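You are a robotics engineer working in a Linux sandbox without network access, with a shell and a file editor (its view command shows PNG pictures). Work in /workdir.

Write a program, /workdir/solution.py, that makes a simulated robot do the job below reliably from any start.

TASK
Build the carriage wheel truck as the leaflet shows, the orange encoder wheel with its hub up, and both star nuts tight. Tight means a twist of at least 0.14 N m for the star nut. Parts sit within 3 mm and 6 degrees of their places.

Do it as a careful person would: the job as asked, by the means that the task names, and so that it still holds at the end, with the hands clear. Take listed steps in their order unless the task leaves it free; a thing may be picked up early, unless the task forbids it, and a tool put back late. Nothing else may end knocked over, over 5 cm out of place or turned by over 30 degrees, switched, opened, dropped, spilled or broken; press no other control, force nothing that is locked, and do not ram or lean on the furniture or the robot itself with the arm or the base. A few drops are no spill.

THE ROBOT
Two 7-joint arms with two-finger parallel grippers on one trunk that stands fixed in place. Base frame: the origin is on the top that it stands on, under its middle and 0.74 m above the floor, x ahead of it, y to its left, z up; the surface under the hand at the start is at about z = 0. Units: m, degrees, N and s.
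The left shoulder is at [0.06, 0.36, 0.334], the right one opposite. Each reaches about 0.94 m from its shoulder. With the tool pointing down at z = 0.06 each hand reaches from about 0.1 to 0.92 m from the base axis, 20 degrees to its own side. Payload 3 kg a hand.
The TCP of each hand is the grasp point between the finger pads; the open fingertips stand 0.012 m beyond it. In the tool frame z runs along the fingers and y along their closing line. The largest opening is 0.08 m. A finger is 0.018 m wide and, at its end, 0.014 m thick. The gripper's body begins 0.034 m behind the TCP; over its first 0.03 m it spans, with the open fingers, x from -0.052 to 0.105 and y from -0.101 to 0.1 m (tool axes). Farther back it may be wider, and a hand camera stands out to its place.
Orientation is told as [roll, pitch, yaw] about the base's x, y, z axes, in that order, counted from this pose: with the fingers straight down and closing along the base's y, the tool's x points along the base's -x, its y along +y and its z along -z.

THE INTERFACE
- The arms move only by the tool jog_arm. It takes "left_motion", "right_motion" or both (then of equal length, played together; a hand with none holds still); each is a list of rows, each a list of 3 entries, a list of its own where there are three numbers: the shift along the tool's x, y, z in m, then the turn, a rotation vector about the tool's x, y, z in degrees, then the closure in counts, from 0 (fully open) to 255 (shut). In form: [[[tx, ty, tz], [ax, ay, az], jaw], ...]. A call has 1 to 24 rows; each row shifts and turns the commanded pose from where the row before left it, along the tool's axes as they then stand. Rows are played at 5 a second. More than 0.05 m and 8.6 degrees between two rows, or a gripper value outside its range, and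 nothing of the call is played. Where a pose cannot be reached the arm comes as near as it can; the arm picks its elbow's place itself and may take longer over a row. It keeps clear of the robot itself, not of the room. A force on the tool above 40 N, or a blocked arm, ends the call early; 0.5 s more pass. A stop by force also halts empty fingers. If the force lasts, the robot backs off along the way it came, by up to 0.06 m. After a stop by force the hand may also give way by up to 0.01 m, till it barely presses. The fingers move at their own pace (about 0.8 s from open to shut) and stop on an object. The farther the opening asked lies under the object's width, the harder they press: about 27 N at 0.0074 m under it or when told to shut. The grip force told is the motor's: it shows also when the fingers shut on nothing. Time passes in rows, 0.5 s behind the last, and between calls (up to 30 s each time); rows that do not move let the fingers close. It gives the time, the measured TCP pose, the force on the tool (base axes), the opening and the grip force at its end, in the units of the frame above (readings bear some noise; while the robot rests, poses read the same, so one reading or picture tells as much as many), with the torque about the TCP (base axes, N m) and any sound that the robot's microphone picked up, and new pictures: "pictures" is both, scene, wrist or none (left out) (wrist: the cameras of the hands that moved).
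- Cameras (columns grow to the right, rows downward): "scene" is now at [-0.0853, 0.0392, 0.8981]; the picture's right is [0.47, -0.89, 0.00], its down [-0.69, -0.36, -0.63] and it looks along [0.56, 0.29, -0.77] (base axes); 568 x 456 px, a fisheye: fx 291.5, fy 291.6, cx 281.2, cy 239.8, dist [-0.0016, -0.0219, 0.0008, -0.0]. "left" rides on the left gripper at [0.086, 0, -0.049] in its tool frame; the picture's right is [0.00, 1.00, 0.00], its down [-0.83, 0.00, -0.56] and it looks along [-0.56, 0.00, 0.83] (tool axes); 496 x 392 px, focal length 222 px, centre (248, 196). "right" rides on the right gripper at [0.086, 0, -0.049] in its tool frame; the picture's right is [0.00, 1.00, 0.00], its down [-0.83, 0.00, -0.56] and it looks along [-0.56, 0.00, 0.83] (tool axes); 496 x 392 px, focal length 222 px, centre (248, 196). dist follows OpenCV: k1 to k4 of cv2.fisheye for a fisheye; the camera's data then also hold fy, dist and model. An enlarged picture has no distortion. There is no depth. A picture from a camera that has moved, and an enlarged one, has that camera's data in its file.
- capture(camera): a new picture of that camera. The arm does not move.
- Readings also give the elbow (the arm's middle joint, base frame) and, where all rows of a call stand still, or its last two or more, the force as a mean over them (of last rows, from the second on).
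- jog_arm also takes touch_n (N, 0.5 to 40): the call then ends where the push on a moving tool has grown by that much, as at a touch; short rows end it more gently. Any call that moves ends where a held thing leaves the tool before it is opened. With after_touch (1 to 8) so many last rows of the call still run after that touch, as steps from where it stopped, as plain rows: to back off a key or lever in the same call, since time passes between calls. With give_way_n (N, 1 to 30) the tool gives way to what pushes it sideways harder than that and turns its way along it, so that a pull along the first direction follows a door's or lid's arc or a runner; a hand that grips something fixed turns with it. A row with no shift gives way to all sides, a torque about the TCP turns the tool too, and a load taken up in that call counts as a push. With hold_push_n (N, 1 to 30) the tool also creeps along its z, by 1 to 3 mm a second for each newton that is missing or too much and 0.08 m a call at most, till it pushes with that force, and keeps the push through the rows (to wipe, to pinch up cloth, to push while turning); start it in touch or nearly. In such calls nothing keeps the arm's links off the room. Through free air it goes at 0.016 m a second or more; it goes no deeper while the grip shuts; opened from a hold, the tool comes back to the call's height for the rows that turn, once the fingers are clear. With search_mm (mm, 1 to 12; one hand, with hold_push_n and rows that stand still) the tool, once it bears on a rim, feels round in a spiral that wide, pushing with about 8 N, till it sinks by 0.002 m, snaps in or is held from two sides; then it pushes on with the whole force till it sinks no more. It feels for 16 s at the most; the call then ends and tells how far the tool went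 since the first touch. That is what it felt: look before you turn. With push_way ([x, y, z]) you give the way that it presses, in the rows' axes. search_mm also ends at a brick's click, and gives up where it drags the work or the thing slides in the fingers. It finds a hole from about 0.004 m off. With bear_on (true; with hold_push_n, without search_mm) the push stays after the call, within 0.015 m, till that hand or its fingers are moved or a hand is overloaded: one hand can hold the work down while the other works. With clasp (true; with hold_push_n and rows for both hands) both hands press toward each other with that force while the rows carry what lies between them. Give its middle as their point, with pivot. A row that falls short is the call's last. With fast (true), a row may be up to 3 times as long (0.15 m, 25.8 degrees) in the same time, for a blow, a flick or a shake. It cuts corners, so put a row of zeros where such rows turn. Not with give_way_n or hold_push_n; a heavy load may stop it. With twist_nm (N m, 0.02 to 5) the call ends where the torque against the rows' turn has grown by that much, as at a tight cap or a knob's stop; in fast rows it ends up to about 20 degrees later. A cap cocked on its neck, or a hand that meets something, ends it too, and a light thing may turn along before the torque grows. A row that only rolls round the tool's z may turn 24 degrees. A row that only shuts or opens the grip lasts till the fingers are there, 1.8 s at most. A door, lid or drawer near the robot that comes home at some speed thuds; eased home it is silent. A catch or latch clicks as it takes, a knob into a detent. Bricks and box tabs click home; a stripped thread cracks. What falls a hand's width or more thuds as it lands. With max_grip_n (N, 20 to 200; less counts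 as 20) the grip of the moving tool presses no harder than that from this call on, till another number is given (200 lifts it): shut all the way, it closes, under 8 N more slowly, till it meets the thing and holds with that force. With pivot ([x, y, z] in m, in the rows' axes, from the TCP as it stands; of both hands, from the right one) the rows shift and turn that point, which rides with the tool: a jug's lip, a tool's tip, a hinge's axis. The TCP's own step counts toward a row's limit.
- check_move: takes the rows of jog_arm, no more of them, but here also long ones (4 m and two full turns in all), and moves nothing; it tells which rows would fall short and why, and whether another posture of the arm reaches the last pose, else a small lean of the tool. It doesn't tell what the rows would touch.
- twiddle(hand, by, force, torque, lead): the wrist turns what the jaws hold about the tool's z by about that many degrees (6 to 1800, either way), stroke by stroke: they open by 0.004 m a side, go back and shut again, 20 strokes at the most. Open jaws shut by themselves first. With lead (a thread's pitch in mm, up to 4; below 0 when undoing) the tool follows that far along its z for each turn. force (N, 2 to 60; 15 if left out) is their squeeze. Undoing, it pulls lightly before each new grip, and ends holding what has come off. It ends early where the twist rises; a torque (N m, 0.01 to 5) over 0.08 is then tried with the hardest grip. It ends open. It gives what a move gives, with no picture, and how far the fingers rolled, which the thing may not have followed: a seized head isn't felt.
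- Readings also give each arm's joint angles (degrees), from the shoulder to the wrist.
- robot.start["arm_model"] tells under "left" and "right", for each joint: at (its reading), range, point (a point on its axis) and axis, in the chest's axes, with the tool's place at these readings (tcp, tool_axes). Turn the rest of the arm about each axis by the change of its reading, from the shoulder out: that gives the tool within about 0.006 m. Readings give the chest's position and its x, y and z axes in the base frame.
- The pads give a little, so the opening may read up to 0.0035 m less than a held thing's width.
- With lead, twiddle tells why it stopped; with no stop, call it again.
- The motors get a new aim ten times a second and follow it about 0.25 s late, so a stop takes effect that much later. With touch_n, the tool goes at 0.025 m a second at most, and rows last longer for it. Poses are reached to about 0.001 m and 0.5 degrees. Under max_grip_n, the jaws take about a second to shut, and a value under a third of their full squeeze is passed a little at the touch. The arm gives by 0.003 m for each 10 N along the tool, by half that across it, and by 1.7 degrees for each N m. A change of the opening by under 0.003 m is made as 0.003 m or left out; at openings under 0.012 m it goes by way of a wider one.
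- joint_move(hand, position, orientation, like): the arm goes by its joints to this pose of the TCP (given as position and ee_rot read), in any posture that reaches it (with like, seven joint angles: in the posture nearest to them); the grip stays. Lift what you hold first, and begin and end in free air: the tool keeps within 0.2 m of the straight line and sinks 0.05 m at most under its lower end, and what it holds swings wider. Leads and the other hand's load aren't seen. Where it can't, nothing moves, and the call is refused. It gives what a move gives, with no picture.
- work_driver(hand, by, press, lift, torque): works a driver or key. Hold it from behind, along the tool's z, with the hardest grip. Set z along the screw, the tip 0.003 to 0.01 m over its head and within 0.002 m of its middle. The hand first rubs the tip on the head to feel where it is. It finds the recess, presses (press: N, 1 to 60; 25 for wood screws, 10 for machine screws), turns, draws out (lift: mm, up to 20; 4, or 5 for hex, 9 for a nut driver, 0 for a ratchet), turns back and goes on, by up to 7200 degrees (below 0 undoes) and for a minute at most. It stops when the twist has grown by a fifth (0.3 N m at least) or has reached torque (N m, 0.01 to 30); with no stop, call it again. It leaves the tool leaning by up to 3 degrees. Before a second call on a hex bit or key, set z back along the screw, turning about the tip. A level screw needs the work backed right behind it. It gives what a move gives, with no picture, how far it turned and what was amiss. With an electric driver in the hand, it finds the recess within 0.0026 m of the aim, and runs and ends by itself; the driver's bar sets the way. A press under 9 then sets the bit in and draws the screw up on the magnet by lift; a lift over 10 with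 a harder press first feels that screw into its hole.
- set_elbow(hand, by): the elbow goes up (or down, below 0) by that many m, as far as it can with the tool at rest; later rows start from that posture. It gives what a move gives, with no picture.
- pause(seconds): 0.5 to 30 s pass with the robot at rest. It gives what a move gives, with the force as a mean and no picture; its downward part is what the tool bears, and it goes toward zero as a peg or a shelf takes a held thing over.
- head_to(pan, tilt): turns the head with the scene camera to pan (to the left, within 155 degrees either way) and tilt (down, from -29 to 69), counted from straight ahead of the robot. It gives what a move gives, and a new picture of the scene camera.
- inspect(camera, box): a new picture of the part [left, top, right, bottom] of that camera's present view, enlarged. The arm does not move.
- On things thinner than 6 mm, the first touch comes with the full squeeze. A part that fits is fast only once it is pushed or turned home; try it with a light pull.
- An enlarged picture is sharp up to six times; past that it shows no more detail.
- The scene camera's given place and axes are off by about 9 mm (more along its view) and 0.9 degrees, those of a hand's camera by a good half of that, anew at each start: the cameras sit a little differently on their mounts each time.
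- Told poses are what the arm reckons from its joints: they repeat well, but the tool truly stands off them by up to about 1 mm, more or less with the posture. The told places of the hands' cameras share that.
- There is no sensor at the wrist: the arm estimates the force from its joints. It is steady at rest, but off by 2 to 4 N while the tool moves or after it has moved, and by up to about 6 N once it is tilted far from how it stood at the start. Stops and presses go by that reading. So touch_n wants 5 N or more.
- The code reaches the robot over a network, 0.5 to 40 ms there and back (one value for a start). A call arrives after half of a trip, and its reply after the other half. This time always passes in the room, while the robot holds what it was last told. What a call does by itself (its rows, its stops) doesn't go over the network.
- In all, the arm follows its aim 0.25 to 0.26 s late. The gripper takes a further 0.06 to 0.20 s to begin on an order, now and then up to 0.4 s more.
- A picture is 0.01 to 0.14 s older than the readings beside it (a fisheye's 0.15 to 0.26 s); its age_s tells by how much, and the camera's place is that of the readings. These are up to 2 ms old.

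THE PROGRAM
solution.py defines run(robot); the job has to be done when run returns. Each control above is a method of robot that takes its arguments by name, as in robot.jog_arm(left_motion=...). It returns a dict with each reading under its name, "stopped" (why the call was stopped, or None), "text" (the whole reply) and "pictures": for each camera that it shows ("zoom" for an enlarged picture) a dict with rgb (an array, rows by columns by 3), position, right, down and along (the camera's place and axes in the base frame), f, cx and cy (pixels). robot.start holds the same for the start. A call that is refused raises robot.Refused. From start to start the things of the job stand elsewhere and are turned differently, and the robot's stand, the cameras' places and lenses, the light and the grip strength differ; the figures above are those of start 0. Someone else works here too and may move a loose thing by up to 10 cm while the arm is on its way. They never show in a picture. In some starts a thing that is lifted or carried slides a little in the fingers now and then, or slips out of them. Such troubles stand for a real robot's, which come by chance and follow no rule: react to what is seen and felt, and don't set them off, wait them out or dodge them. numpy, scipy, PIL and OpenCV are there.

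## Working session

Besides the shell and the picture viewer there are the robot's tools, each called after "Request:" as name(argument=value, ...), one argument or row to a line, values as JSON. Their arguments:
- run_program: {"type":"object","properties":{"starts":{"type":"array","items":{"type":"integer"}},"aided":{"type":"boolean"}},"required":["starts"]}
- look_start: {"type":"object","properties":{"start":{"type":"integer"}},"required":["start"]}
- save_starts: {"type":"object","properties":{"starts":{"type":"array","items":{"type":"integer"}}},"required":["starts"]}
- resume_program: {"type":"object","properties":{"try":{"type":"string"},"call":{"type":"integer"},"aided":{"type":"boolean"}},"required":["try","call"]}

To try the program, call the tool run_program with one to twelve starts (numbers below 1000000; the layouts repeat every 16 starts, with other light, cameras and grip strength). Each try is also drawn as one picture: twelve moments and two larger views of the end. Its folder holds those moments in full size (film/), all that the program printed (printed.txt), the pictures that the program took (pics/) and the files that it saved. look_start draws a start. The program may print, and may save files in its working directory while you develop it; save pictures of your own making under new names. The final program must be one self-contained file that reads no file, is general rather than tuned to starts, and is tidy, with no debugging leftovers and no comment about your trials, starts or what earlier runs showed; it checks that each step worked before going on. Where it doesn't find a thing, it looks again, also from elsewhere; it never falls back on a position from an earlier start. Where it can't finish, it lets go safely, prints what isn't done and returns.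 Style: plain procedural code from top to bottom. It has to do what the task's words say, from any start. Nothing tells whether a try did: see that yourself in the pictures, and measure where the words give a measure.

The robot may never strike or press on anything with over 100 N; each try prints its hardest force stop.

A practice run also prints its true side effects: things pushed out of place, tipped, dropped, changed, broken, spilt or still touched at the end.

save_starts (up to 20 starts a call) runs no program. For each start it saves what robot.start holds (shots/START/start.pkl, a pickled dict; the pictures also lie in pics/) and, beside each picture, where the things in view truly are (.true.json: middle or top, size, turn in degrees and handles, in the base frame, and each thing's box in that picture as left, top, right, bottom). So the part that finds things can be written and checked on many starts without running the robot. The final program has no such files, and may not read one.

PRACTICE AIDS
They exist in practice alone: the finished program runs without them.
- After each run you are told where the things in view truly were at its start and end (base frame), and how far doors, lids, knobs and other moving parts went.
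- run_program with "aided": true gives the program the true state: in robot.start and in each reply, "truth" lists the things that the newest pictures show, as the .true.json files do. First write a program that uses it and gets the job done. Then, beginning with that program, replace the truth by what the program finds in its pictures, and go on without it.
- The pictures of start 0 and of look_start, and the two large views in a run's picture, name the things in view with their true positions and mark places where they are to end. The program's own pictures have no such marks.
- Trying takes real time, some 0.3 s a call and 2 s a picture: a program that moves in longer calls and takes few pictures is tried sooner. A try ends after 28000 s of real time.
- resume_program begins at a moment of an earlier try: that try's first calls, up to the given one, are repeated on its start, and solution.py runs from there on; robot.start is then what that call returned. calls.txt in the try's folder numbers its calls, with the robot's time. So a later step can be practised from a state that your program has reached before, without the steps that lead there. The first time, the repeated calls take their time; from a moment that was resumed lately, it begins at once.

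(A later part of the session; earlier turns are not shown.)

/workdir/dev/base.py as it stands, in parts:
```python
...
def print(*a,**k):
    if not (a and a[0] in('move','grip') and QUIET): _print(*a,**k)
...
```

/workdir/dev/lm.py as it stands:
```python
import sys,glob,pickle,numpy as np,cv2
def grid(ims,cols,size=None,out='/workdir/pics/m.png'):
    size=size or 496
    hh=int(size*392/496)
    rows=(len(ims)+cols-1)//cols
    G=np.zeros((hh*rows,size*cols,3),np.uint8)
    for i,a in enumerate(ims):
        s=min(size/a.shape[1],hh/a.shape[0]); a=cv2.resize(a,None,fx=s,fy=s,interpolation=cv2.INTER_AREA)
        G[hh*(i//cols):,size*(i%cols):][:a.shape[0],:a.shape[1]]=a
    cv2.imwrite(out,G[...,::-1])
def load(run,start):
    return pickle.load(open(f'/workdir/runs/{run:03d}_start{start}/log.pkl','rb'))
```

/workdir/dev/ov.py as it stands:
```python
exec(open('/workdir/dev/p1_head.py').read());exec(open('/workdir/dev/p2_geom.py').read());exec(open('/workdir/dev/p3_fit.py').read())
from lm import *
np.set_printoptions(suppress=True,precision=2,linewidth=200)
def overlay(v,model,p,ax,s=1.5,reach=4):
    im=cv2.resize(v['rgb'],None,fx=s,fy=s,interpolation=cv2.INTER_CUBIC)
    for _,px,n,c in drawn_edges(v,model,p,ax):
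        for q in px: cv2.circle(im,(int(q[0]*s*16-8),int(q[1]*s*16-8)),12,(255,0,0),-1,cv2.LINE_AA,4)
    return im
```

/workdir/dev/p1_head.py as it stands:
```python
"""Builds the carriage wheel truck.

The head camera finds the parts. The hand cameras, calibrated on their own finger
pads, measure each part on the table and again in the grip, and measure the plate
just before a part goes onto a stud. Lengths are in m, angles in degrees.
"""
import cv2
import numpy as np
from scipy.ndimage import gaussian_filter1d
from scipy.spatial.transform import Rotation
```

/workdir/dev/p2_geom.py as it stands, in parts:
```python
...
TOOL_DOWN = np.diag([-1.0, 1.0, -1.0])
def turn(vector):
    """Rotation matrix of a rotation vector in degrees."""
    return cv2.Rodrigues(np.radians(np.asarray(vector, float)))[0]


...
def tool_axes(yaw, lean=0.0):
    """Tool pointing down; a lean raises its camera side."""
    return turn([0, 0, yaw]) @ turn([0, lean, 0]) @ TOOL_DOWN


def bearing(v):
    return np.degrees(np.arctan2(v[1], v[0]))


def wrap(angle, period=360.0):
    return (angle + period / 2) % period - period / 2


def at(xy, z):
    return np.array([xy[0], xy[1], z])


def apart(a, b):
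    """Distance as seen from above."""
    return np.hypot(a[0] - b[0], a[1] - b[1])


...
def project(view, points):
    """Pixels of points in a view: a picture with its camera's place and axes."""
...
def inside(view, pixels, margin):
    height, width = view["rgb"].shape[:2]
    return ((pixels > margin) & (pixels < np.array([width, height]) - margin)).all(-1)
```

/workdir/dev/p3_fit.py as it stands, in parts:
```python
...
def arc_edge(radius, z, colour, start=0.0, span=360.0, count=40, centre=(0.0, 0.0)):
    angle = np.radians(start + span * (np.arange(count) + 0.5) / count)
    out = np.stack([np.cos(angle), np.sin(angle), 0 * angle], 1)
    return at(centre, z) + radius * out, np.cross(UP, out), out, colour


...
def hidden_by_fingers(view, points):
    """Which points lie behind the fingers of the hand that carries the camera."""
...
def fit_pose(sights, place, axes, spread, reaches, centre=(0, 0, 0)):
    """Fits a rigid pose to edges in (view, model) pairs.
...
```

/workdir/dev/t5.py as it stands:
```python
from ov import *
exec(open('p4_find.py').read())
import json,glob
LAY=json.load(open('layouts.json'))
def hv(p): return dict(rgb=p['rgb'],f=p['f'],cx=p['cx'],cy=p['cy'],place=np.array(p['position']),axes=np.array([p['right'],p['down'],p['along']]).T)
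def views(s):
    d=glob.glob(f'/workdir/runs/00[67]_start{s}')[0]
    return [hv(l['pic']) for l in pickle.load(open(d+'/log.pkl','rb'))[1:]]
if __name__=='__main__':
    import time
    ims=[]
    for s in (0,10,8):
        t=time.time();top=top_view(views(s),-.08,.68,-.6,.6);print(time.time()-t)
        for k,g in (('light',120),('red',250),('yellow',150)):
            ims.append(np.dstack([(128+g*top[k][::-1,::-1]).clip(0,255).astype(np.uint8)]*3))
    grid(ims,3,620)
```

View /workdir/pics/m.png

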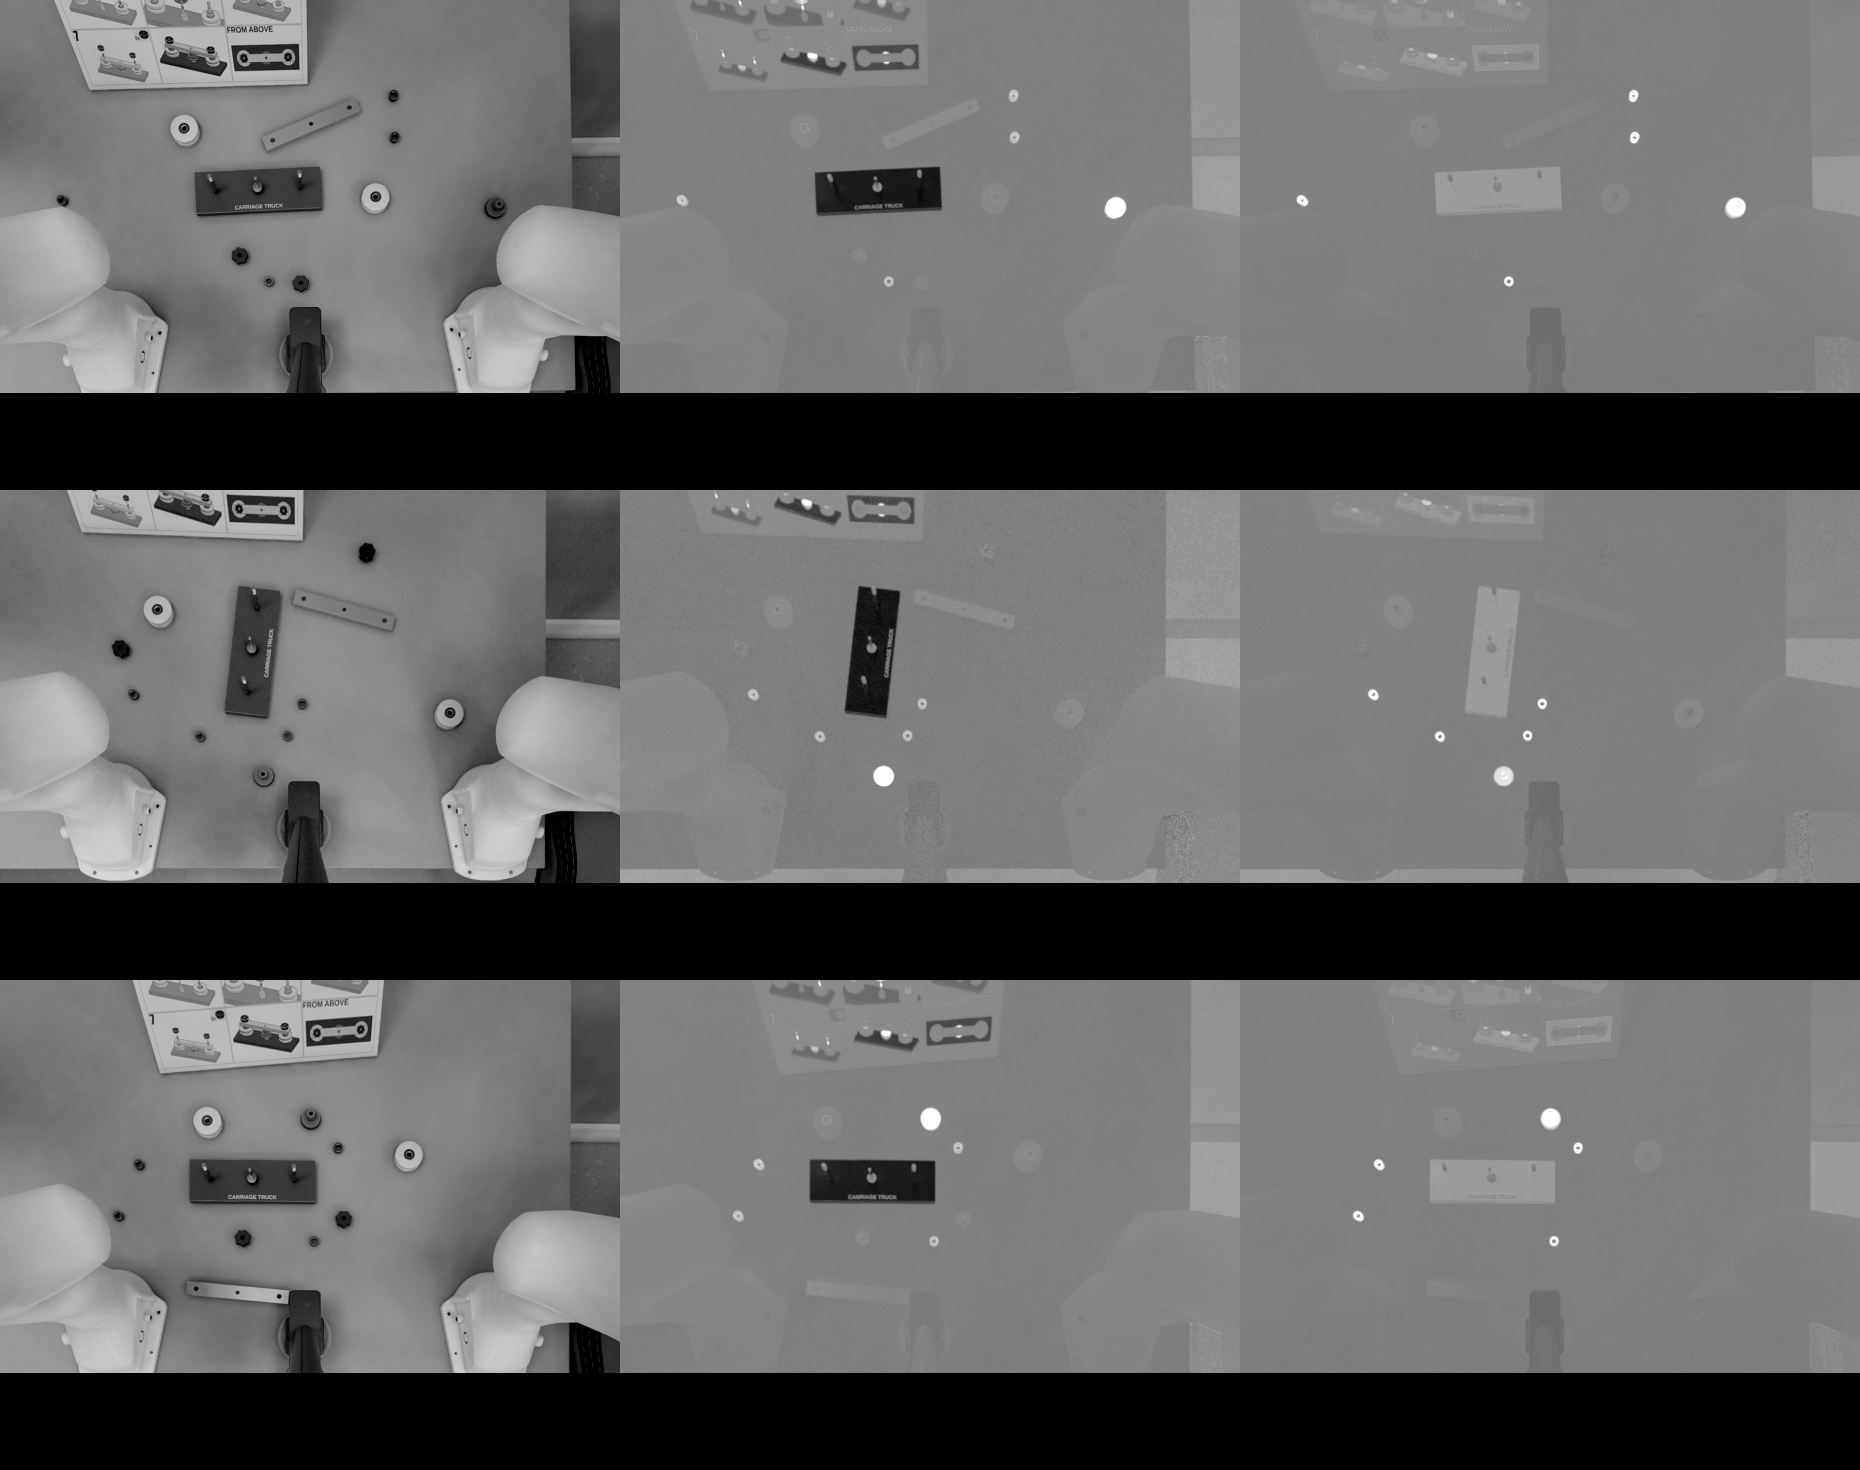

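```bash
cd /workdir/dev; cat > p4_find.py <<'EOF'

# ---------------------------------------------------------------- finding things in a top view

def top_view(views, x0, x1, y0, y1):
    """Views from one place laid flat on the table, a pixel to the millimetre. Rows run along x."""
    x, y = np.meshgrid(np.arange(x0, x1, 0.001), np.arange(y0, y1, 0.001), indexing="ij")
    points = np.stack([x, y, 0 * x + 0.01], -1)
    rgb, seen = np.zeros(points.shape, np.uint8), np.zeros(x.shape, bool)
    for view in views:
        pixels = project(view, points).astype(np.float32)
        shown = inside(view, pixels, 1) & ~hidden_by_fingers(view, points.reshape(-1, 3)).reshape(x.shape)
        rgb[shown] = cv2.remap(view["rgb"], pixels - 0.5, None, cv2.INTER_LINEAR)[shown]
        seen |= shown
    logs = np.log(rgb.astype(np.float32) + 8)
    logs -= np.median(logs[seen], 0) if seen.any() else 0
    logs[~seen] = 0
    r, g, b = np.moveaxis(logs, -1, 0)
    return dict(corner=np.array([x0, y0]), eye=views[0]["place"], seen=seen,
                light=(r + g + b) / 3, red=r - g, yellow=g - b)


def ring_mean(image, inner, outer):
    radius = np.hypot(*np.mgrid[-outer:outer + 1, -outer:outer + 1])
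    kernel = ((radius >= inner) & (radius <= outer)).astype(np.float32)
    return cv2.filter2D(image, -1, kernel / kernel.sum(), borderType=cv2.BORDER_REPLICATE)


def shifted(image, distance, angle):
    """At each pixel, the image's value that far off in that direction."""
    shift = np.array([[1, 0, -distance * np.sin(np.radians(angle))], [0, 1, -distance * np.cos(np.radians(angle))]])
    return cv2.warpAffine(image, shift, image.shape[::-1], borderMode=cv2.BORDER_REPLICATE)


def round_about(image, radius, patch=5):
    """Eight samples on a circle round each pixel, in rising order."""
    smooth = cv2.blur(image, (patch, patch))
    return np.sort([shifted(smooth, radius, angle) for angle in range(0, 360, 45)], 0)


def peaks(top, score, spacing):
    """Score, place and pixel wherever a score passes 1, the best first."""
    found, score = [], np.where(top["seen"], score, 0).astype(np.float32)
    while score.max() > 1 and len(found) < 16:
        pixel = np.unravel_index(score.argmax(), score.shape)
        found.append((float(score.max()), top["corner"] + np.array(pixel) / 1000, pixel))
        cv2.circle(score, (int(pixel[1]), int(pixel[0])), spacing, 0, -1)
    return found


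def find_parts(top, kind):
    """What looks like a part of this kind, the likeliest first."""
    light, red, yellow = top["light"], top["red"], top["yellow"]
    yaws = np.zeros(light.shape)
    if kind == "spacer":
        brass = yellow - np.maximum(0, 1.5 * (red - 0.6 * yellow)) - np.maximum(0, -2 * red)
        score = (ring_mean(brass, 0, 9) - np.maximum(0, round_about(yellow * (red > -0.15), 22)[5])) / 0.25
    elif kind == "encoder":
        score = (ring_mean(red, 0, 16) - np.maximum(0, round_about(red, 36)[5])) / 0.4
    elif kind == "nut":
        dark = -light - np.abs(red) - np.abs(yellow)
        score = (ring_mean(dark, 0, 13) + round_about(light, 26)[1]) / 0.25
    elif kind == "wheel":
        face = round_about(light, 17, 3)[1]
        score = np.minimum((face - ring_mean(light, 0, 9)) / 0.25, (face - round_about(light, 37)[5]) / 0.12)
    else:
        hole = cv2.dilate(round_about(light, 8, 3)[1] - ring_mean(light, 0, 3), np.ones((3, 3)))
        score = np.zeros(light.shape)
        for yaw in range(0, 180):
            three = np.minimum(hole, np.minimum(shifted(hole, 80, yaw), shifted(hole, -80, yaw))) / 0.2
            yaws[three > score] = yaw
            score = np.maximum(score, three)
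    return [dict(kind=kind, place=at(xy, 0.0), yaw=yaws[pixel], score=value)
            for value, xy, pixel in peaks(top, score, {"spacer": 16, "bar": 60}.get(kind, 28))]


def find_plates(top):
    """Places and yaws of green patches of the plate's size."""
    green = cv2.morphologyEx((cv2.blur(top["red"], (3, 3)) < -0.2).astype(np.uint8), cv2.MORPH_OPEN, np.ones((3, 3)))
    green = cv2.morphologyEx(green, cv2.MORPH_CLOSE, cv2.getStructuringElement(cv2.MORPH_ELLIPSE, (41, 41)))
    found = []
    for outline in cv2.findContours(green, cv2.RETR_EXTERNAL, cv2.CHAIN_APPROX_SIMPLE)[0]:
        corners = cv2.boxPoints(cv2.minAreaRect(outline))[:, ::-1] / 1000
        short, long = sorted(np.diff(corners[:3], axis=0), key=np.linalg.norm)
        if 0.215 < np.linalg.norm(long) < 0.27 and 0.065 < np.linalg.norm(short) < 0.105:
            found.append((at(top["corner"] + corners.mean(0), 0.0), bearing(long)))
    return found


def find_leaflet(top):
    """The middle of the leaflet's lower edge and the way that it faces away: a long step up to white paper."""
    light = cv2.resize(top["light"], None, fx=0.5, fy=0.5, interpolation=cv2.INTER_AREA)
    middle = np.array(light.shape[::-1]) / 2
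    best = 0.6, None
    for yaw in range(-40, 41):
        spin = cv2.getRotationMatrix2D(tuple(middle), -yaw, 1)
        level = cv2.warpAffine(light, spin, light.shape[::-1], borderMode=cv2.BORDER_REPLICATE)
        step = np.minimum(level[14:] - level[:-14], level[10:-4] - level[6:-8]) / 0.2
        score = cv2.blur(step.clip(-1, 1), (210, 1), borderType=cv2.BORDER_CONSTANT)
        row, column = np.unravel_index(score.argmax(), score.shape)
        if score.max() > best[0]:
            pixel = cv2.invertAffineTransform(spin) @ [column, row + 7, 1]
            best = score.max(), (at(top["corner"] + pixel[::-1] / 500, 0.0), yaw)
    return best[1]


def behind_leaflet(leaflet, eye, place):
    """Whether the leaflet's face hides a place on the table from an eye."""
    if leaflet is None:
        return False
    axes = turn([0, 0, leaflet[1]]) @ turn([0, 20, 0])
    eye, place = (eye - leaflet[0]) @ axes, (place - leaflet[0]) @ axes
    if place[0] < -0.005 or eye[0] > 0:
        return False
    return abs(eye[1] + (place[1] - eye[1]) * eye[0] / (eye[0] - place[0])) < 0.225
EOF
cat > t6.py <<'EOF'
from t5 import *
import time
NAME=dict(spacer='brass spacer',encoder='encoder wheel',nut='star nut',wheel='grooved wheel',bar='keeper bar')
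for s in range(16):
    t=time.time();top=top_view(views(s),-.08,.68,-.6,.6);T=LAY[str(s)]
    leaf=find_leaflet(top)
    pl=[p for p in find_plates(top) if not behind_leaflet(leaf,top['eye'],p[0])]
    tp=[x for x in T if x['name']=='truck plate'][0];tl=[x for x in T if x['name']=='leaflet'][0]
    off=np.array(tp['centre'][:2])-pl[0][0][:2]
    ly=tl['yaw']+90;le=np.array(tl['centre'][:2])-.0965*np.array([np.cos(np.radians(ly)),np.sin(np.radians(ly))])
    print(s,'plates',len(pl),'off',off*1000,'dyaw %.1f'%wrap(pl[0][1]-tp['yaw'],180),'leaf',(leaf[0][:2]+off-le)*1000,leaf[1]-ly)
    for k,n in NAME.items():
        tr=[x for x in T if x['name']==n and x['centre'][1]<.7];out=[]
        F=[f for f in find_parts(top,k) if not behind_leaflet(leaf,top['eye'],f['place'])]
        for f in F:
            d=[apart(f['place'][:2]+off,x['centre']) for x in tr];i=int(np.argmin(d))
            out.append('%.1f/%d'%(f['score'],d[i]*1000)+(' y%d'%wrap(f['yaw']-tr[i]['yaw'],180) if k=='bar' else '') if d[i]<.025 else 'FALSE%.1f(%.2f,%.2f)'%(f['score'],*f['place'][:2]))
        print('  ',k,out,'MISSING' if sum('FALSE' not in o for o in out)<len(tr) else '',end='')
    print(' %.1fs'%(time.time()-t))
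EOF
OMP_NUM_THREADS=1 python3 t6.py | tr -d "'"
```

```text
0 plates 1 off [  8.44 -12.48] dyaw 0.7 leaf [-5.47  2.61] 1.0
   spacer [3.6/6, 3.5/2, 3.4/2, FALSE3.0(0.27,-0.36), 2.8/3, FALSE1.5(0.28,-0.37), FALSE1.1(0.29,-0.35)]    encoder [1.8/7]    nut [3.3/5, 2.9/2, FALSE1.9(0.30,-0.13), FALSE1.7(0.43,0.24)]    wheel [4.2/3, 4.0/4]    bar [3.7/2 y0, FALSE1.5(0.47,-0.08)]  2.9s
1 plates 1 off [14.91  1.29] dyaw 1.2 leaf [-9.16  2.84] 1.0
   spacer [3.5/3, 3.4/3, 3.3/3, FALSE3.2(0.28,-0.41), 3.1/5, FALSE1.7(0.29,-0.42), FALSE1.1(0.30,-0.40), FALSE1.0(0.01,0.53)]    encoder [1.7/0]    nut [3.8/4, 3.6/4, FALSE1.5(0.34,-0.30)]    wheel [4.1/2, 3.8/1]    bar [3.3/4 y0]  3.7s
2 plates 1 off [0.07 2.1 ] dyaw -1.0 leaf [-3.86 -1.97] 0.0
   spacer [FALSE3.6(0.48,-0.35), 3.4/1, 3.2/0, 3.1/4, 2.8/1, FALSE2.0(0.50,-0.35)]    encoder [1.8/4]    nut [3.4/8, 3.2/1, FALSE1.1(0.19,0.14)]    wheel [3.9/4, 3.7/2]    bar [4.1/2 y-1, FALSE1.7(-0.03,0.30)]  3.8s
3 plates 1 off [10.06 -2.37] dyaw -0.2 leaf [-7.61 -0.34] -1.0
   spacer [3.4/6, 3.3/3, 3.3/5, 3.2/4, FALSE1.8(0.13,-0.18)]    encoder [1.7/5]    nut [3.6/3, 3.4/5, FALSE1.5(0.46,0.42), FALSE1.4(0.36,-0.14), FALSE1.2(0.00,-0.49)]    wheel [4.4/6, 4.1/3]    bar [3.9/2 y0]  3.9s
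4 plates 1 off [-11.36  16.6 ] dyaw -0.5 leaf [-7.87 -0.46] -1.0
   spacer [3.1/3, 3.1/2, 3.0/2, 2.6/2, FALSE1.5(0.03,-0.24)]    encoder [1.6/5]    nut [3.1/5, 2.8/0, FALSE1.6(0.44,0.25), FALSE1.4(0.24,-0.13)]    wheel [4.1/1, 3.7/3]    bar [3.7/3 y-1]  3.7s
5 plates 1 off [-23.74  10.2 ] dyaw 0.2 leaf [-5.31  1.3 ] 1.0
   spacer [FALSE3.6(0.43,-0.31), 3.4/3, 3.3/6, 3.2/3, 3.2/3, FALSE1.6(0.45,-0.32)]    encoder [1.8/3]    nut [3.7/7, 3.4/5, FALSE1.4(0.52,0.13), FALSE1.4(0.31,-0.26)]    wheel [4.1/1, 3.9/3]    bar [3.8/3 y1]  3.6s
6 plates 1 off [-11.91 -24.38] dyaw 0.3 leaf [-5.67  4.61] 0.0
   spacer [3.4/2, 3.3/2, 3.3/1, 3.1/3, FALSE2.9(0.30,-0.29), FALSE1.5(0.32,-0.30), FALSE1.1(0.29,-0.31)]    encoder [1.7/0]    nut [3.8/4, 3.4/5, FALSE1.5(0.30,0.16), FALSE1.3(0.20,-0.10)]    wheel [4.0/2, 3.9/2]    bar [3.6/4 y0]  3.8s
7 plates 1 off [25.01 -7.11] dyaw 0.5 leaf [-9.76  4.36] 1.0
   spacer [3.3/4, FALSE3.1(0.28,-0.33), 2.8/2, 2.7/1, 2.7/2, FALSE1.5(0.29,-0.34), FALSE1.3(0.29,-0.32)]    encoder [1.8/4]    nut [4.1/9, 3.9/7, FALSE1.2(0.38,0.45), FALSE1.1(0.15,-0.03)]    wheel [4.3/2, 3.9/4]    bar [3.7/3 y1, FALSE3.5(0.37,0.12)]  3.6s
8 plates 1 off [10.39 -9.83] dyaw -0.4 leaf [-5.7  -0.97] -1.0
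   spacer [3.4/2, 3.3/3, FALSE3.2(0.41,-0.00), 3.1/3, 2.7/3, FALSE1.7(0.43,-0.01), FALSE1.2(0.40,0.00), FALSE1.0(0.42,0.01)]    encoder [1.7/1]    nut [3.5/4, 3.2/3, FALSE1.8(0.41,0.20), FALSE1.7(0.34,-0.19), FALSE1.2(0.01,-0.52)]    wheel [4.2/4, 4.0/2]    bar [4.2/4 y-2]  3.6s
9 plates 1 off [-15.05   0.57] dyaw -0.3 leaf [-6.28 -1.17] 0.0
   spacer [3.4/3, 3.4/1, FALSE3.0(0.33,-0.23), 2.9/3, 2.8/1, FALSE1.7(0.34,-0.24), FALSE1.5(0.35,-0.22)]    encoder [1.8/1]    nut [3.9/6, 3.7/5, FALSE1.7(0.42,-0.19)]    wheel [4.3/4] MISSING   bar [3.4/0 y1, FALSE1.1(0.35,0.52), FALSE1.0(0.31,-0.14)]  3.3s
10 plates 1 off [-25.   -13.91] dyaw 0.6 leaf [-2.56 -2.12] 0.0
   spacer [3.2/3, 2.9/3, 2.7/5, 2.7/4, FALSE1.5(0.13,0.09)]    encoder [1.6/6]    nut [3.9/3, 3.8/1, FALSE2.0(0.45,0.29), FALSE1.4(0.25,-0.27), FALSE1.3(0.04,-0.49)]    wheel [4.2/5, 4.1/7]    bar [3.4/4 y0]  3.2s
11 plates 1 off [-11.58  -9.17] dyaw -1.1 leaf [-4.73 -1.87] 0.0
   spacer [3.4/7, 3.3/3, 2.9/3, 2.5/2, FALSE1.7(0.16,-0.08)]    encoder [1.6/3]    nut [4.0/3, 3.4/1, FALSE1.4(0.36,-0.23), FALSE1.2(0.13,0.22)]    wheel [4.1/2, 4.0/3]    bar [3.7/3 y-1]  2.7s
12 plates 1 off [-5.66 12.97] dyaw -0.8 leaf [-10.58   4.05] -1.0
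   spacer [3.1/7, FALSE2.9(0.27,-0.30), 2.9/1, 2.7/7, 1.7/7, FALSE1.4(0.25,-0.29), FALSE1.3(0.28,-0.30)]    encoder [1.7/11]    nut [4.0/7, 3.4/9, FALSE1.3(0.38,-0.18), FALSE1.1(0.33,-0.03)]    wheel [3.7/9, 3.7/8]    bar [3.7/3 y-1]  3.2s
13 plates 1 off [ 0.47 -7.53] dyaw -0.4 leaf [-11.03  -1.53] 0.0
   spacer [3.2/5, FALSE3.2(0.39,-0.25), 3.2/3, 3.1/5, 2.9/2, FALSE1.7(0.41,-0.25), FALSE1.4(0.38,-0.24), FALSE1.0(0.40,-0.23), FALSE1.0(0.39,-0.26)]    encoder [1.7/4]    nut [4.0/4, 3.9/10, FALSE1.6(0.39,0.13)]    wheel [3.9/0, 3.6/3]    bar [3.5/2 y0, FALSE1.1(-0.03,-0.29)]  3.7s
14 plates 1 off [-3.07 13.49] dyaw 0.2 leaf [-2.2  -0.54] 0.0
   spacer [3.3/1, 3.2/1, 3.1/3, 3.1/1, FALSE2.4(0.22,-0.14)]    encoder [1.7/2]    nut [4.2/1, 3.9/2, FALSE1.7(0.37,0.20), FALSE1.4(0.12,-0.16)]    wheel [4.3/6, 4.0/4]    bar [3.2/2 y0, FALSE1.6(-0.03,0.29), FALSE1.2(-0.03,-0.32)]  3.5s
15 plates 1 off [ -5.22 -12.49] dyaw -0.5 leaf [-6.36  1.26] 0.0
   spacer [3.4/1, 3.4/2, 3.0/2, FALSE2.8(0.29,-0.07), 2.7/1, FALSE1.5(0.30,-0.08), FALSE1.2(0.27,-0.07), FALSE1.0(0.28,-0.09)]    encoder [1.7/0]    nut [3.9/4, 3.0/1, FALSE1.8(0.43,-0.23), FALSE1.6(0.27,-0.60), FALSE1.2(0.02,-0.49)]    wheel [3.8/2, 3.8/0]    bar [4.0/2 y0]  3.2s
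```

```bash
cd /workdir/dev; python3 -c "
from lm import *
L=load(10,13)
grid([L[i]['rgb'] for i in (17,18,19,21,10,11,12,14,45,46,47,51)],4,450)
"
```

```text
(no output)
```

View /workdir/pics/m.png

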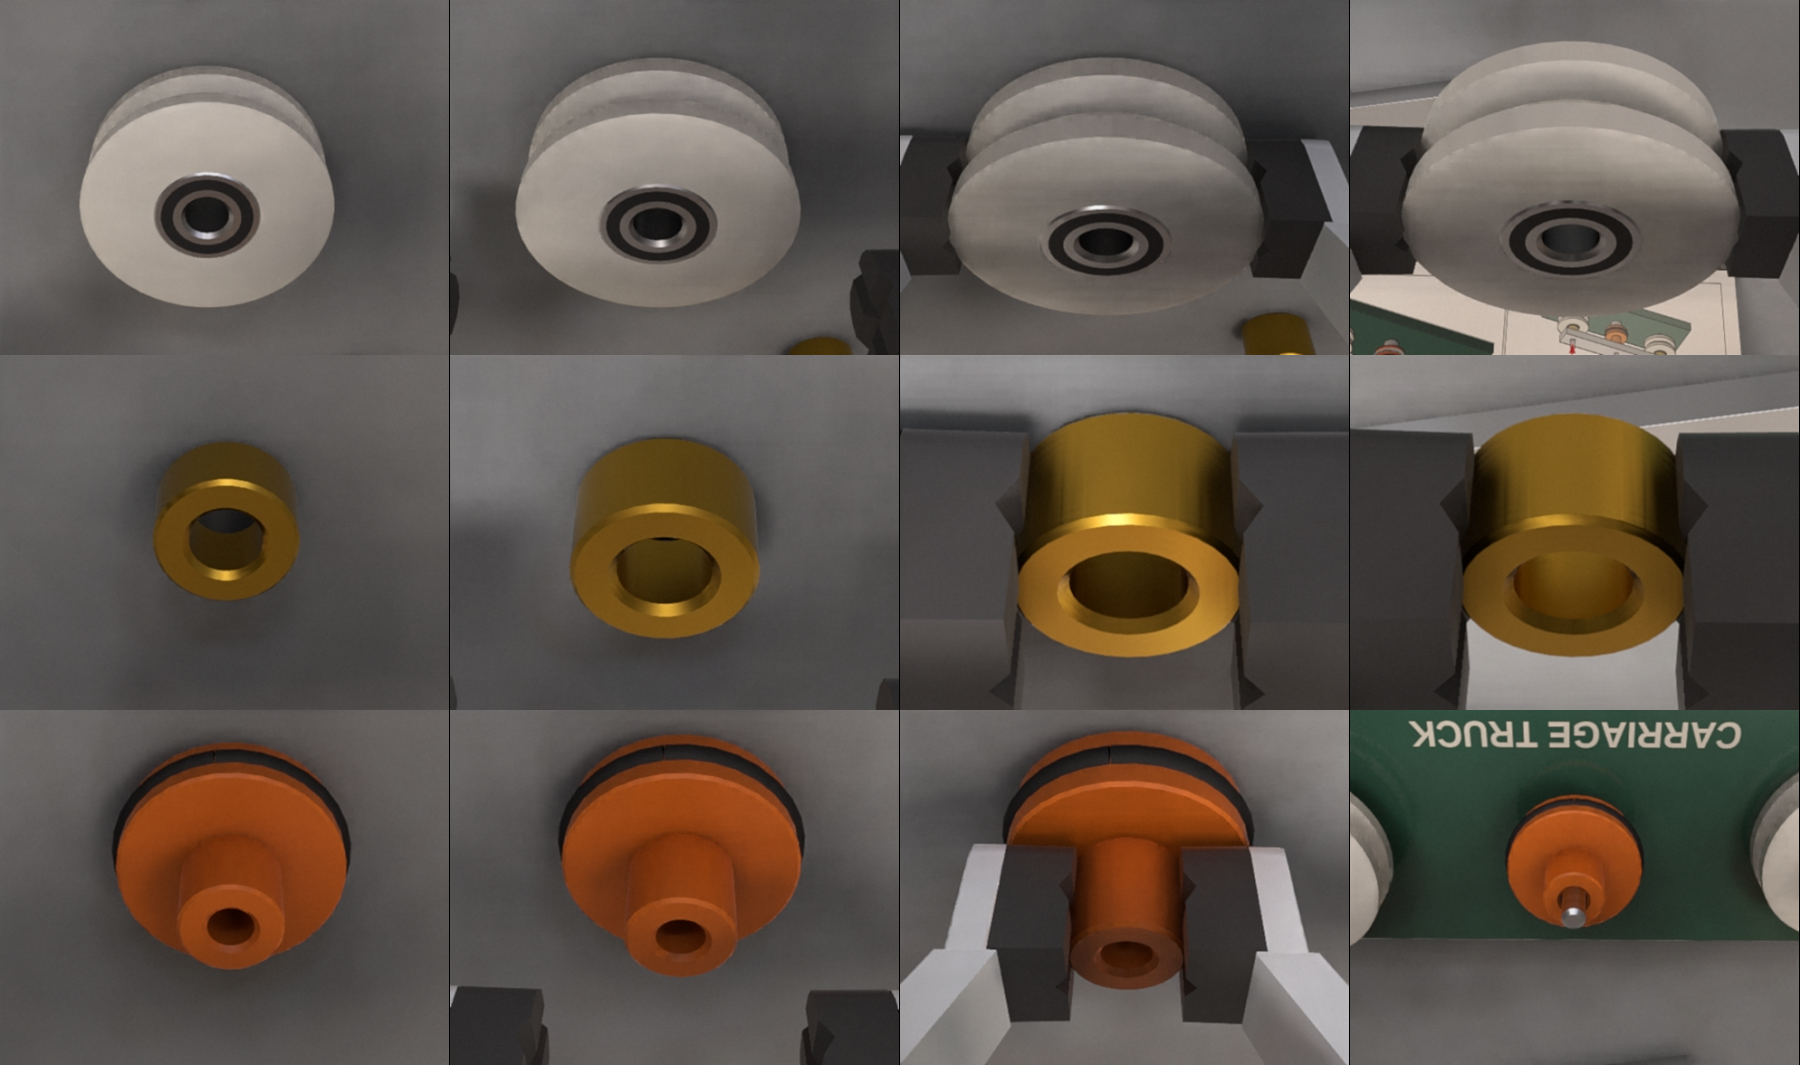

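```bash
cd /workdir/dev; cat > t7.py <<'EOF'
from ov import *
L=load(10,13);M=load(12,13)
def rect(v,c,ax,hx,hy,res,gain=1,step=.005):
    X,Y=np.meshgrid(np.arange(-hx,hx,res),np.arange(-hy,hy,res))
    P=np.stack([X,Y,X*0],-1)@ax.T+c
    uv=project(v,P).astype(np.float32)-.5
    im=(cv2.remap(v['rgb'],uv[...,0],uv[...,1],cv2.INTER_CUBIC)*float(gain)).clip(0,255).astype(np.uint8)
    for k in np.arange(-20,21)*step:
        i=int(round((k+hx)/res));j=int(round((k+hy)/res))
        if 0<=i<im.shape[1]: im[::6,i]=(255,0,0)
        if 0<=j<im.shape[0]: im[j,::6]=(255,0,0)
    return im
ims=[]
for i in (3,4,5):
    q,_,sh=fit_pose([(M[i],lambda e:[arc_edge(.0042,.016,'dark')])],np.array([.357,-.42,0]),np.eye(3),[.002,.002,1e-6,1e-4,1e-4,1e-4],(25,12,5,3));print(q*1000,sh)
    ims.append(rect(M[i],q+[0,0,.016],np.eye(3),.025,.025,.0001,2))
top=np.hstack(ims)
B=[rect(L[i],np.array([.412,-.064,.010]),turn([0,0,-77]),.105,.02,.00014) for i in (52,53,54)]
cv2.imwrite('/workdir/pics/m.png',np.vstack([top]+[b[:,:1500] for b in B])[...,::-1])
EOF
python3 t7.py
```

```text
[ 356.52 -419.16    0.  ] 1.0
[ 357.39 -418.89    0.  ] 1.0
[ 356.17 -419.35    0.  ] 1.0
```

View /workdir/pics/m.png

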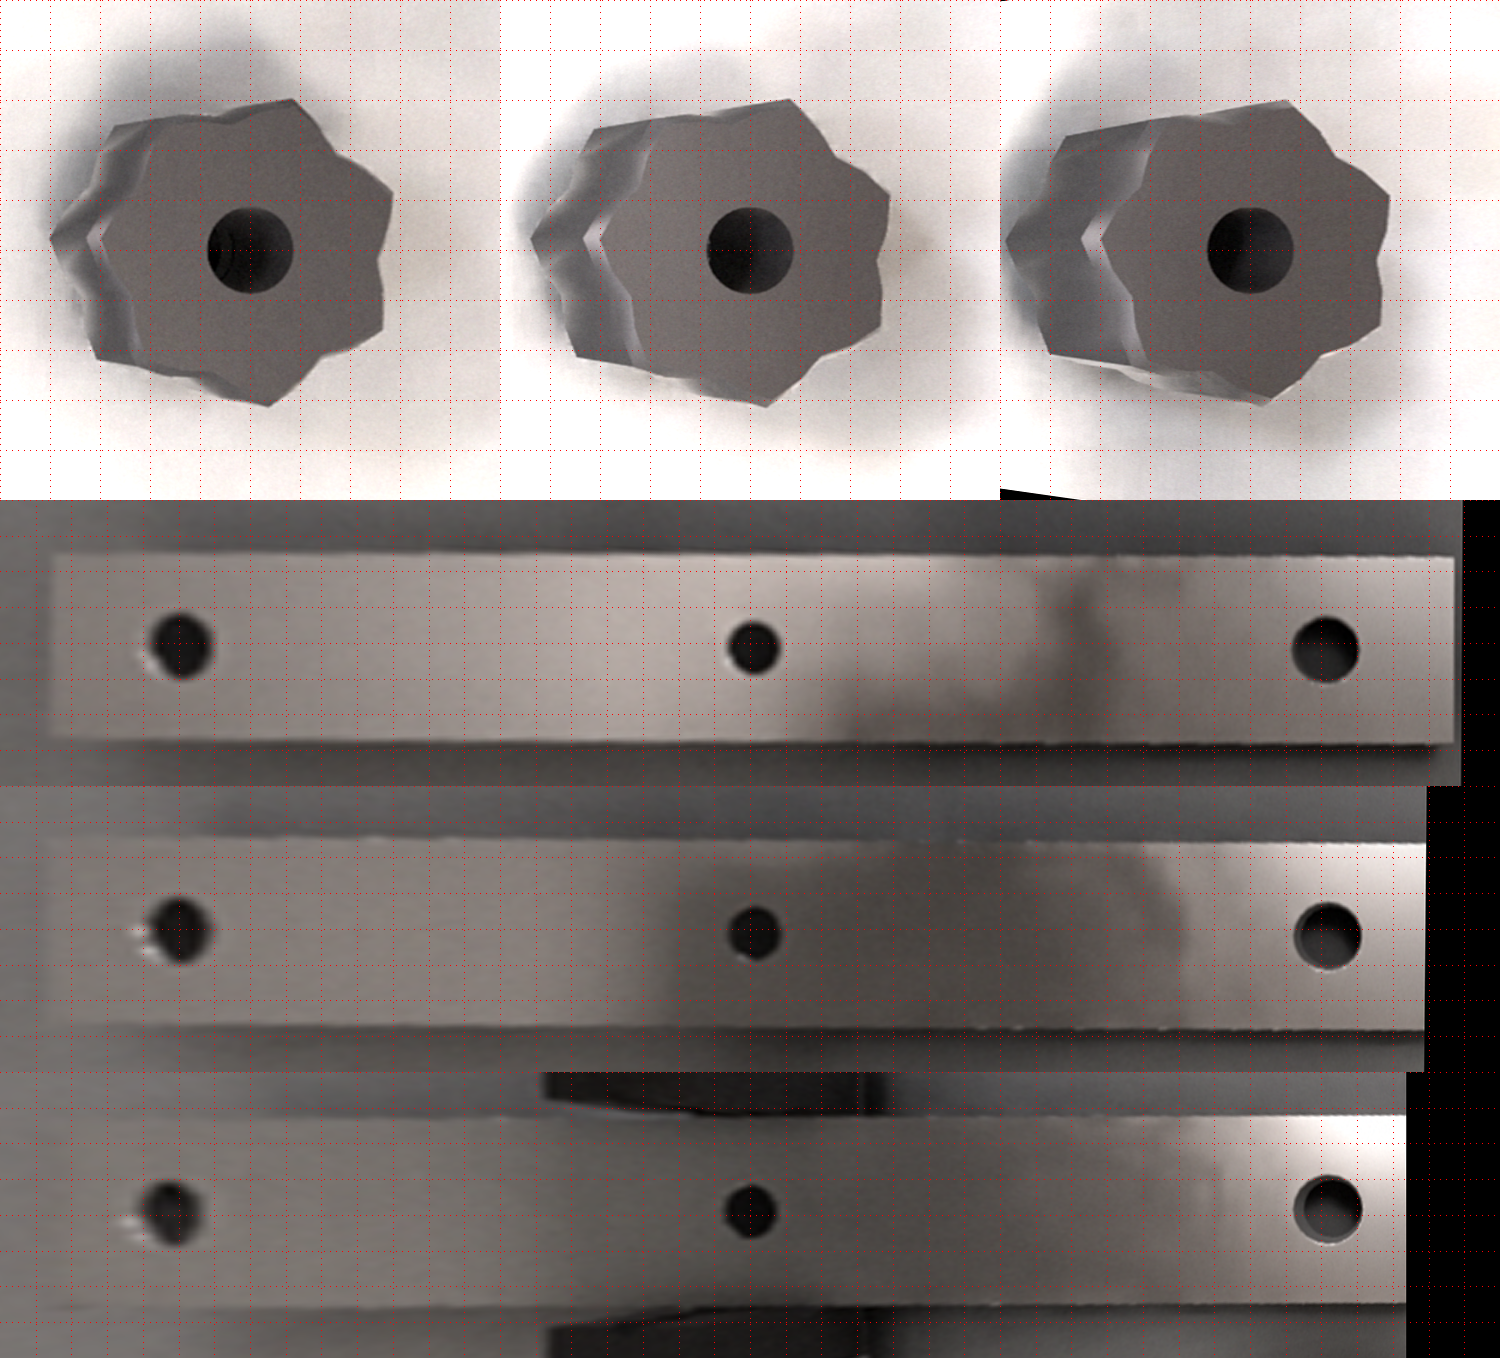

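```bash
cd /workdir/dev; cat > t8.py <<'EOF'
from ov import *
for s in range(16):
    S=pickle.load(open(f'/workdir/shots/{s}/start.pkl','rb'));o=''
    for h in('left','right'):
        p=S['pictures'][h];R=Rotation.from_euler('xyz',S[h+'_ee_rot'],degrees=True).as_matrix()@TOOL_DOWN
        o+=' %s f%.1f %s %s %s'%(p['rgb'].shape[:2],p['f'],(np.array(p['position'])-S[h+'_position'])@R*1000,np.array(p['along'])@R*100,np.array(S[h+'_position']))
    p=S['pictures']['scene']
    print(s,o,np.array(p['position']),'%.0f'%p['f'])
print({k:v for k,v in p.items() if k!='rgb'})
o=pickle.load(open('/workdir/runs/008_start6/reach.pkl','rb'))
rows=[]
for (h,P,pitch,dy),t in o.items():
    sg=1 if h=='left' else -1
    head=bearing((P[0]-.06,P[1]-sg*.36));R=tool_axes(head-sg*dy,pitch);d=[]
    for z in (.12,.015):
        v=at(P,z)-.21*R[:,2]-[.06,sg*.36,.333];al=v@R[:,2];d.append(np.hypot(al,np.sqrt(v@v-al*al)-.088))
    rows.append((min(d),'short' not in t,apart(P,(.06,sg*.36)),dy,pitch))
rows=np.array(rows)
for lo in np.arange(.05,.6,.02):
    m=(rows[:,0]>=lo)&(rows[:,0]<lo+.02)
    if m.any(): print('%.2f'%lo,m.sum(),'%.2f'%rows[m,1].mean(),end=' | ')
EOF
python3 t8.py;  sed -n 20,27p ../runs/008_start6/printed.txt
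```

```text
0  (392, 496) f221.9 [ 86.12  -0.2  -48.55] [-56.28   0.01  82.67] [0.48 0.3  0.32] (392, 496) f221.9 [ 84.6    0.15 -49.8 ] [-56.26  -0.01  82.67] [ 0.58 -0.21  0.27] [-0.09  0.04  0.9 ] 292
1  (392, 496) f221.9 [ 85.8   0.4 -48.9] [-56.26   0.04  82.67] [0.58 0.01 0.27] (392, 496) f221.9 [ 87.1   0.1 -49.6] [-56.28   0.01  82.67] [ 0.52 -0.43  0.31] [-0.1   0.02  0.88] 292
2  (392, 496) f221.9 [ 85.7  -0.4 -49. ] [-56.28   0.06  82.66] [0.6  0.05 0.29] (392, 496) f221.9 [ 84.9   0.6 -49.9] [-56.2    0.13  82.72] [ 0.46 -0.47  0.31] [-0.09  0.    0.88] 292
3  (392, 496) f221.9 [ 85.68   0.46 -48.75] [-56.31  -0.08  82.63] [0.42 0.42 0.34] (392, 496) f221.9 [ 87.2   0.5 -49.8] [-56.38  -0.08  82.59] [ 0.65 -0.04  0.29] [-0.1  -0.01  0.88] 292
4  (392, 496) f221.9 [ 86.3  -0.4 -48.5] [-56.32   0.11  82.63] [0.49 0.28 0.31] (392, 496) f221.9 [ 84.8    0.15 -50.1 ] [-56.33   0.12  82.62] [ 0.45 -0.17  0.25] [-0.09 -0.04  0.89] 292
5  (392, 496) f221.9 [ 86.1    0.25 -48.7 ] [-56.09  -0.18  82.78] [0.6  0.05 0.33] (392, 496) f221.9 [ 85.6  -1.2 -49.8] [-56.13  -0.13  82.76] [ 0.53 -0.44  0.29] [-0.1  -0.01  0.88] 292
6  (392, 496) f221.9 [ 86.39  -0.1  -48.65] [-56.25  -0.09  82.68] [ 0.61 -0.01  0.35] (392, 496) f221.9 [ 85.09  -0.85 -49.95] [-56.2   -0.    82.72] [ 0.51 -0.44  0.26] [-0.1  -0.03  0.88] 292
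7  (392, 496) f221.9 [ 85.6  -0.5 -48.9] [-56.2    0.25  82.72] [0.66 0.17 0.33] (392, 496) f221.9 [ 85.4   1.3 -49.7] [-56.25   0.16  82.68] [ 0.51 -0.27  0.28] [-0.09 -0.02  0.89] 292
8  (392, 496) f221.9 [ 86.2   -0.55 -48.8 ] [-56.19   0.02  82.71] [0.51 0.36 0.27] (392, 496) f221.9 [ 86.    -0.85 -49.4 ] [-56.24  -0.07  82.69] [ 0.55 -0.08  0.34] [-0.11 -0.03  0.88] 292
9  (392, 496) f221.9 [ 85.89  -0.3  -48.75] [-56.16   0.05  82.74] [0.55 0.06 0.29] (392, 496) f221.9 [ 85.42   0.76 -49.65] [-56.07   0.17  82.81] [ 0.5  -0.42  0.32] [-0.1  -0.    0.88] 292
10  (392, 496) f221.9 [ 85.88   0.25 -48.55] [-56.31  -0.17  82.63] [0.57 0.28 0.35] (392, 496) f221.9 [ 86.99   0.15 -49.75] [-56.33  -0.12  82.63] [ 0.5  -0.24  0.3 ] [-0.08  0.02  0.89] 292
11  (392, 496) f221.9 [ 86.2   0.  -48.8] [-56.34   0.1   82.62] [0.63 0.22 0.3 ] (392, 496) f221.9 [ 86.69  -0.8  -49.35] [-56.39   0.11  82.58] [ 0.49 -0.19  0.31] [-0.08 -0.01  0.9 ] 292
12  (392, 496) f221.9 [ 86.3   0.  -48.7] [-56.26   0.14  82.67] [0.54 0.32 0.26] (392, 496) f221.9 [ 86.4  -1.  -50. ] [-56.27   0.07  82.66] [ 0.59 -0.11  0.27] [-0.1  -0.01  0.87] 292
13  (392, 496) f221.9 [ 85.91   0.37 -48.55] [-56.15  -0.14  82.75] [0.5  0.11 0.35] (392, 496) f221.9 [ 87.1   -0.05 -49.9 ] [-56.19  -0.21  82.72] [ 0.49 -0.41  0.29] [-0.1   0.    0.88] 292
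14  (392, 496) f221.9 [ 85.6   0.2 -48.6] [-56.33  -0.02  82.63] [0.55 0.12 0.34] (392, 496) f221.9 [ 86.    1.2 -49.6] [-56.4    0.05  82.57] [ 0.63 -0.3   0.32] [-0.1  -0.01  0.88] 292
15  (392, 496) f221.9 [ 85.5   0.1 -49. ] [-56.15   0.07  82.75] [0.46 0.29 0.31] (392, 496) f221.9 [ 85.5   1.1 -49.6] [-56.2    0.05  82.71] [ 0.5  -0.17  0.34] [-0.08 -0.02  0.89] 292
{'position': array([-0.08, -0.02,  0.89]), 'right': array([-0.29, -0.96,  0.  ]), 'down': array([-0.77,  0.23, -0.6 ]), 'along': array([ 0.57, -0.17, -0.8 ]), 'f': 291.5, 'cx': 281.2, 'cy': 239.8, 'fy': 291.6, 'dist': array([-0.  , -0.02,  0.  , -0.  ]), 'model': 'fisheye', 'age_s': 0.199}
0.05 40 0.00 | 0.07 50 0.00 | 0.09 69 0.00 | 0.11 32 0.00 | 0.13 43 0.00 | 0.15 48 0.04 | 0.17 29 0.45 | 0.19 41 0.41 | 0.21 40 0.70 | 0.23 40 0.55 | 0.25 38 0.66 | 0.27 57 0.74 | 0.29 29 0.48 | 0.31 36 0.61 | 0.33 23 0.61 | 0.35 25 0.32 | 0.37 26 0.50 | 0.39 34 0.74 | 0.41 25 0.36 | 0.43 22 0.36 | 0.45 33 0.18 | 0.47 39 0.28 | 0.49 31 0.16 | 0.51 29 0.07 | 0.53 15 0.00 | 0.55 20 0.05 | 0.57 28 0.25 | 0.59 18 0.11 | r  0.021 -0.228 .......... .......... .......... ..##...... 
r  0.029 -0.086 ..###...#. ........a. ........aa ........a. 
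r  0.113  0.213 .......... .......... ........#. ........## 
r  0.148  0.209 ...###.... #........# #........# #.......## 
r  0.234  0.373 ..a..aaaa. ..#....... #......... #......... 
r  0.250 -0.334 .a..a..aaa .aaaaa..aa .#####.... .#####.... 
r  0.088  0.129 ########## ###aa##### ##aaaa.#.# ##a..a.a.. 
r  0.115  0.038 #.##.####a ####..###. ####...... ####...... 
```

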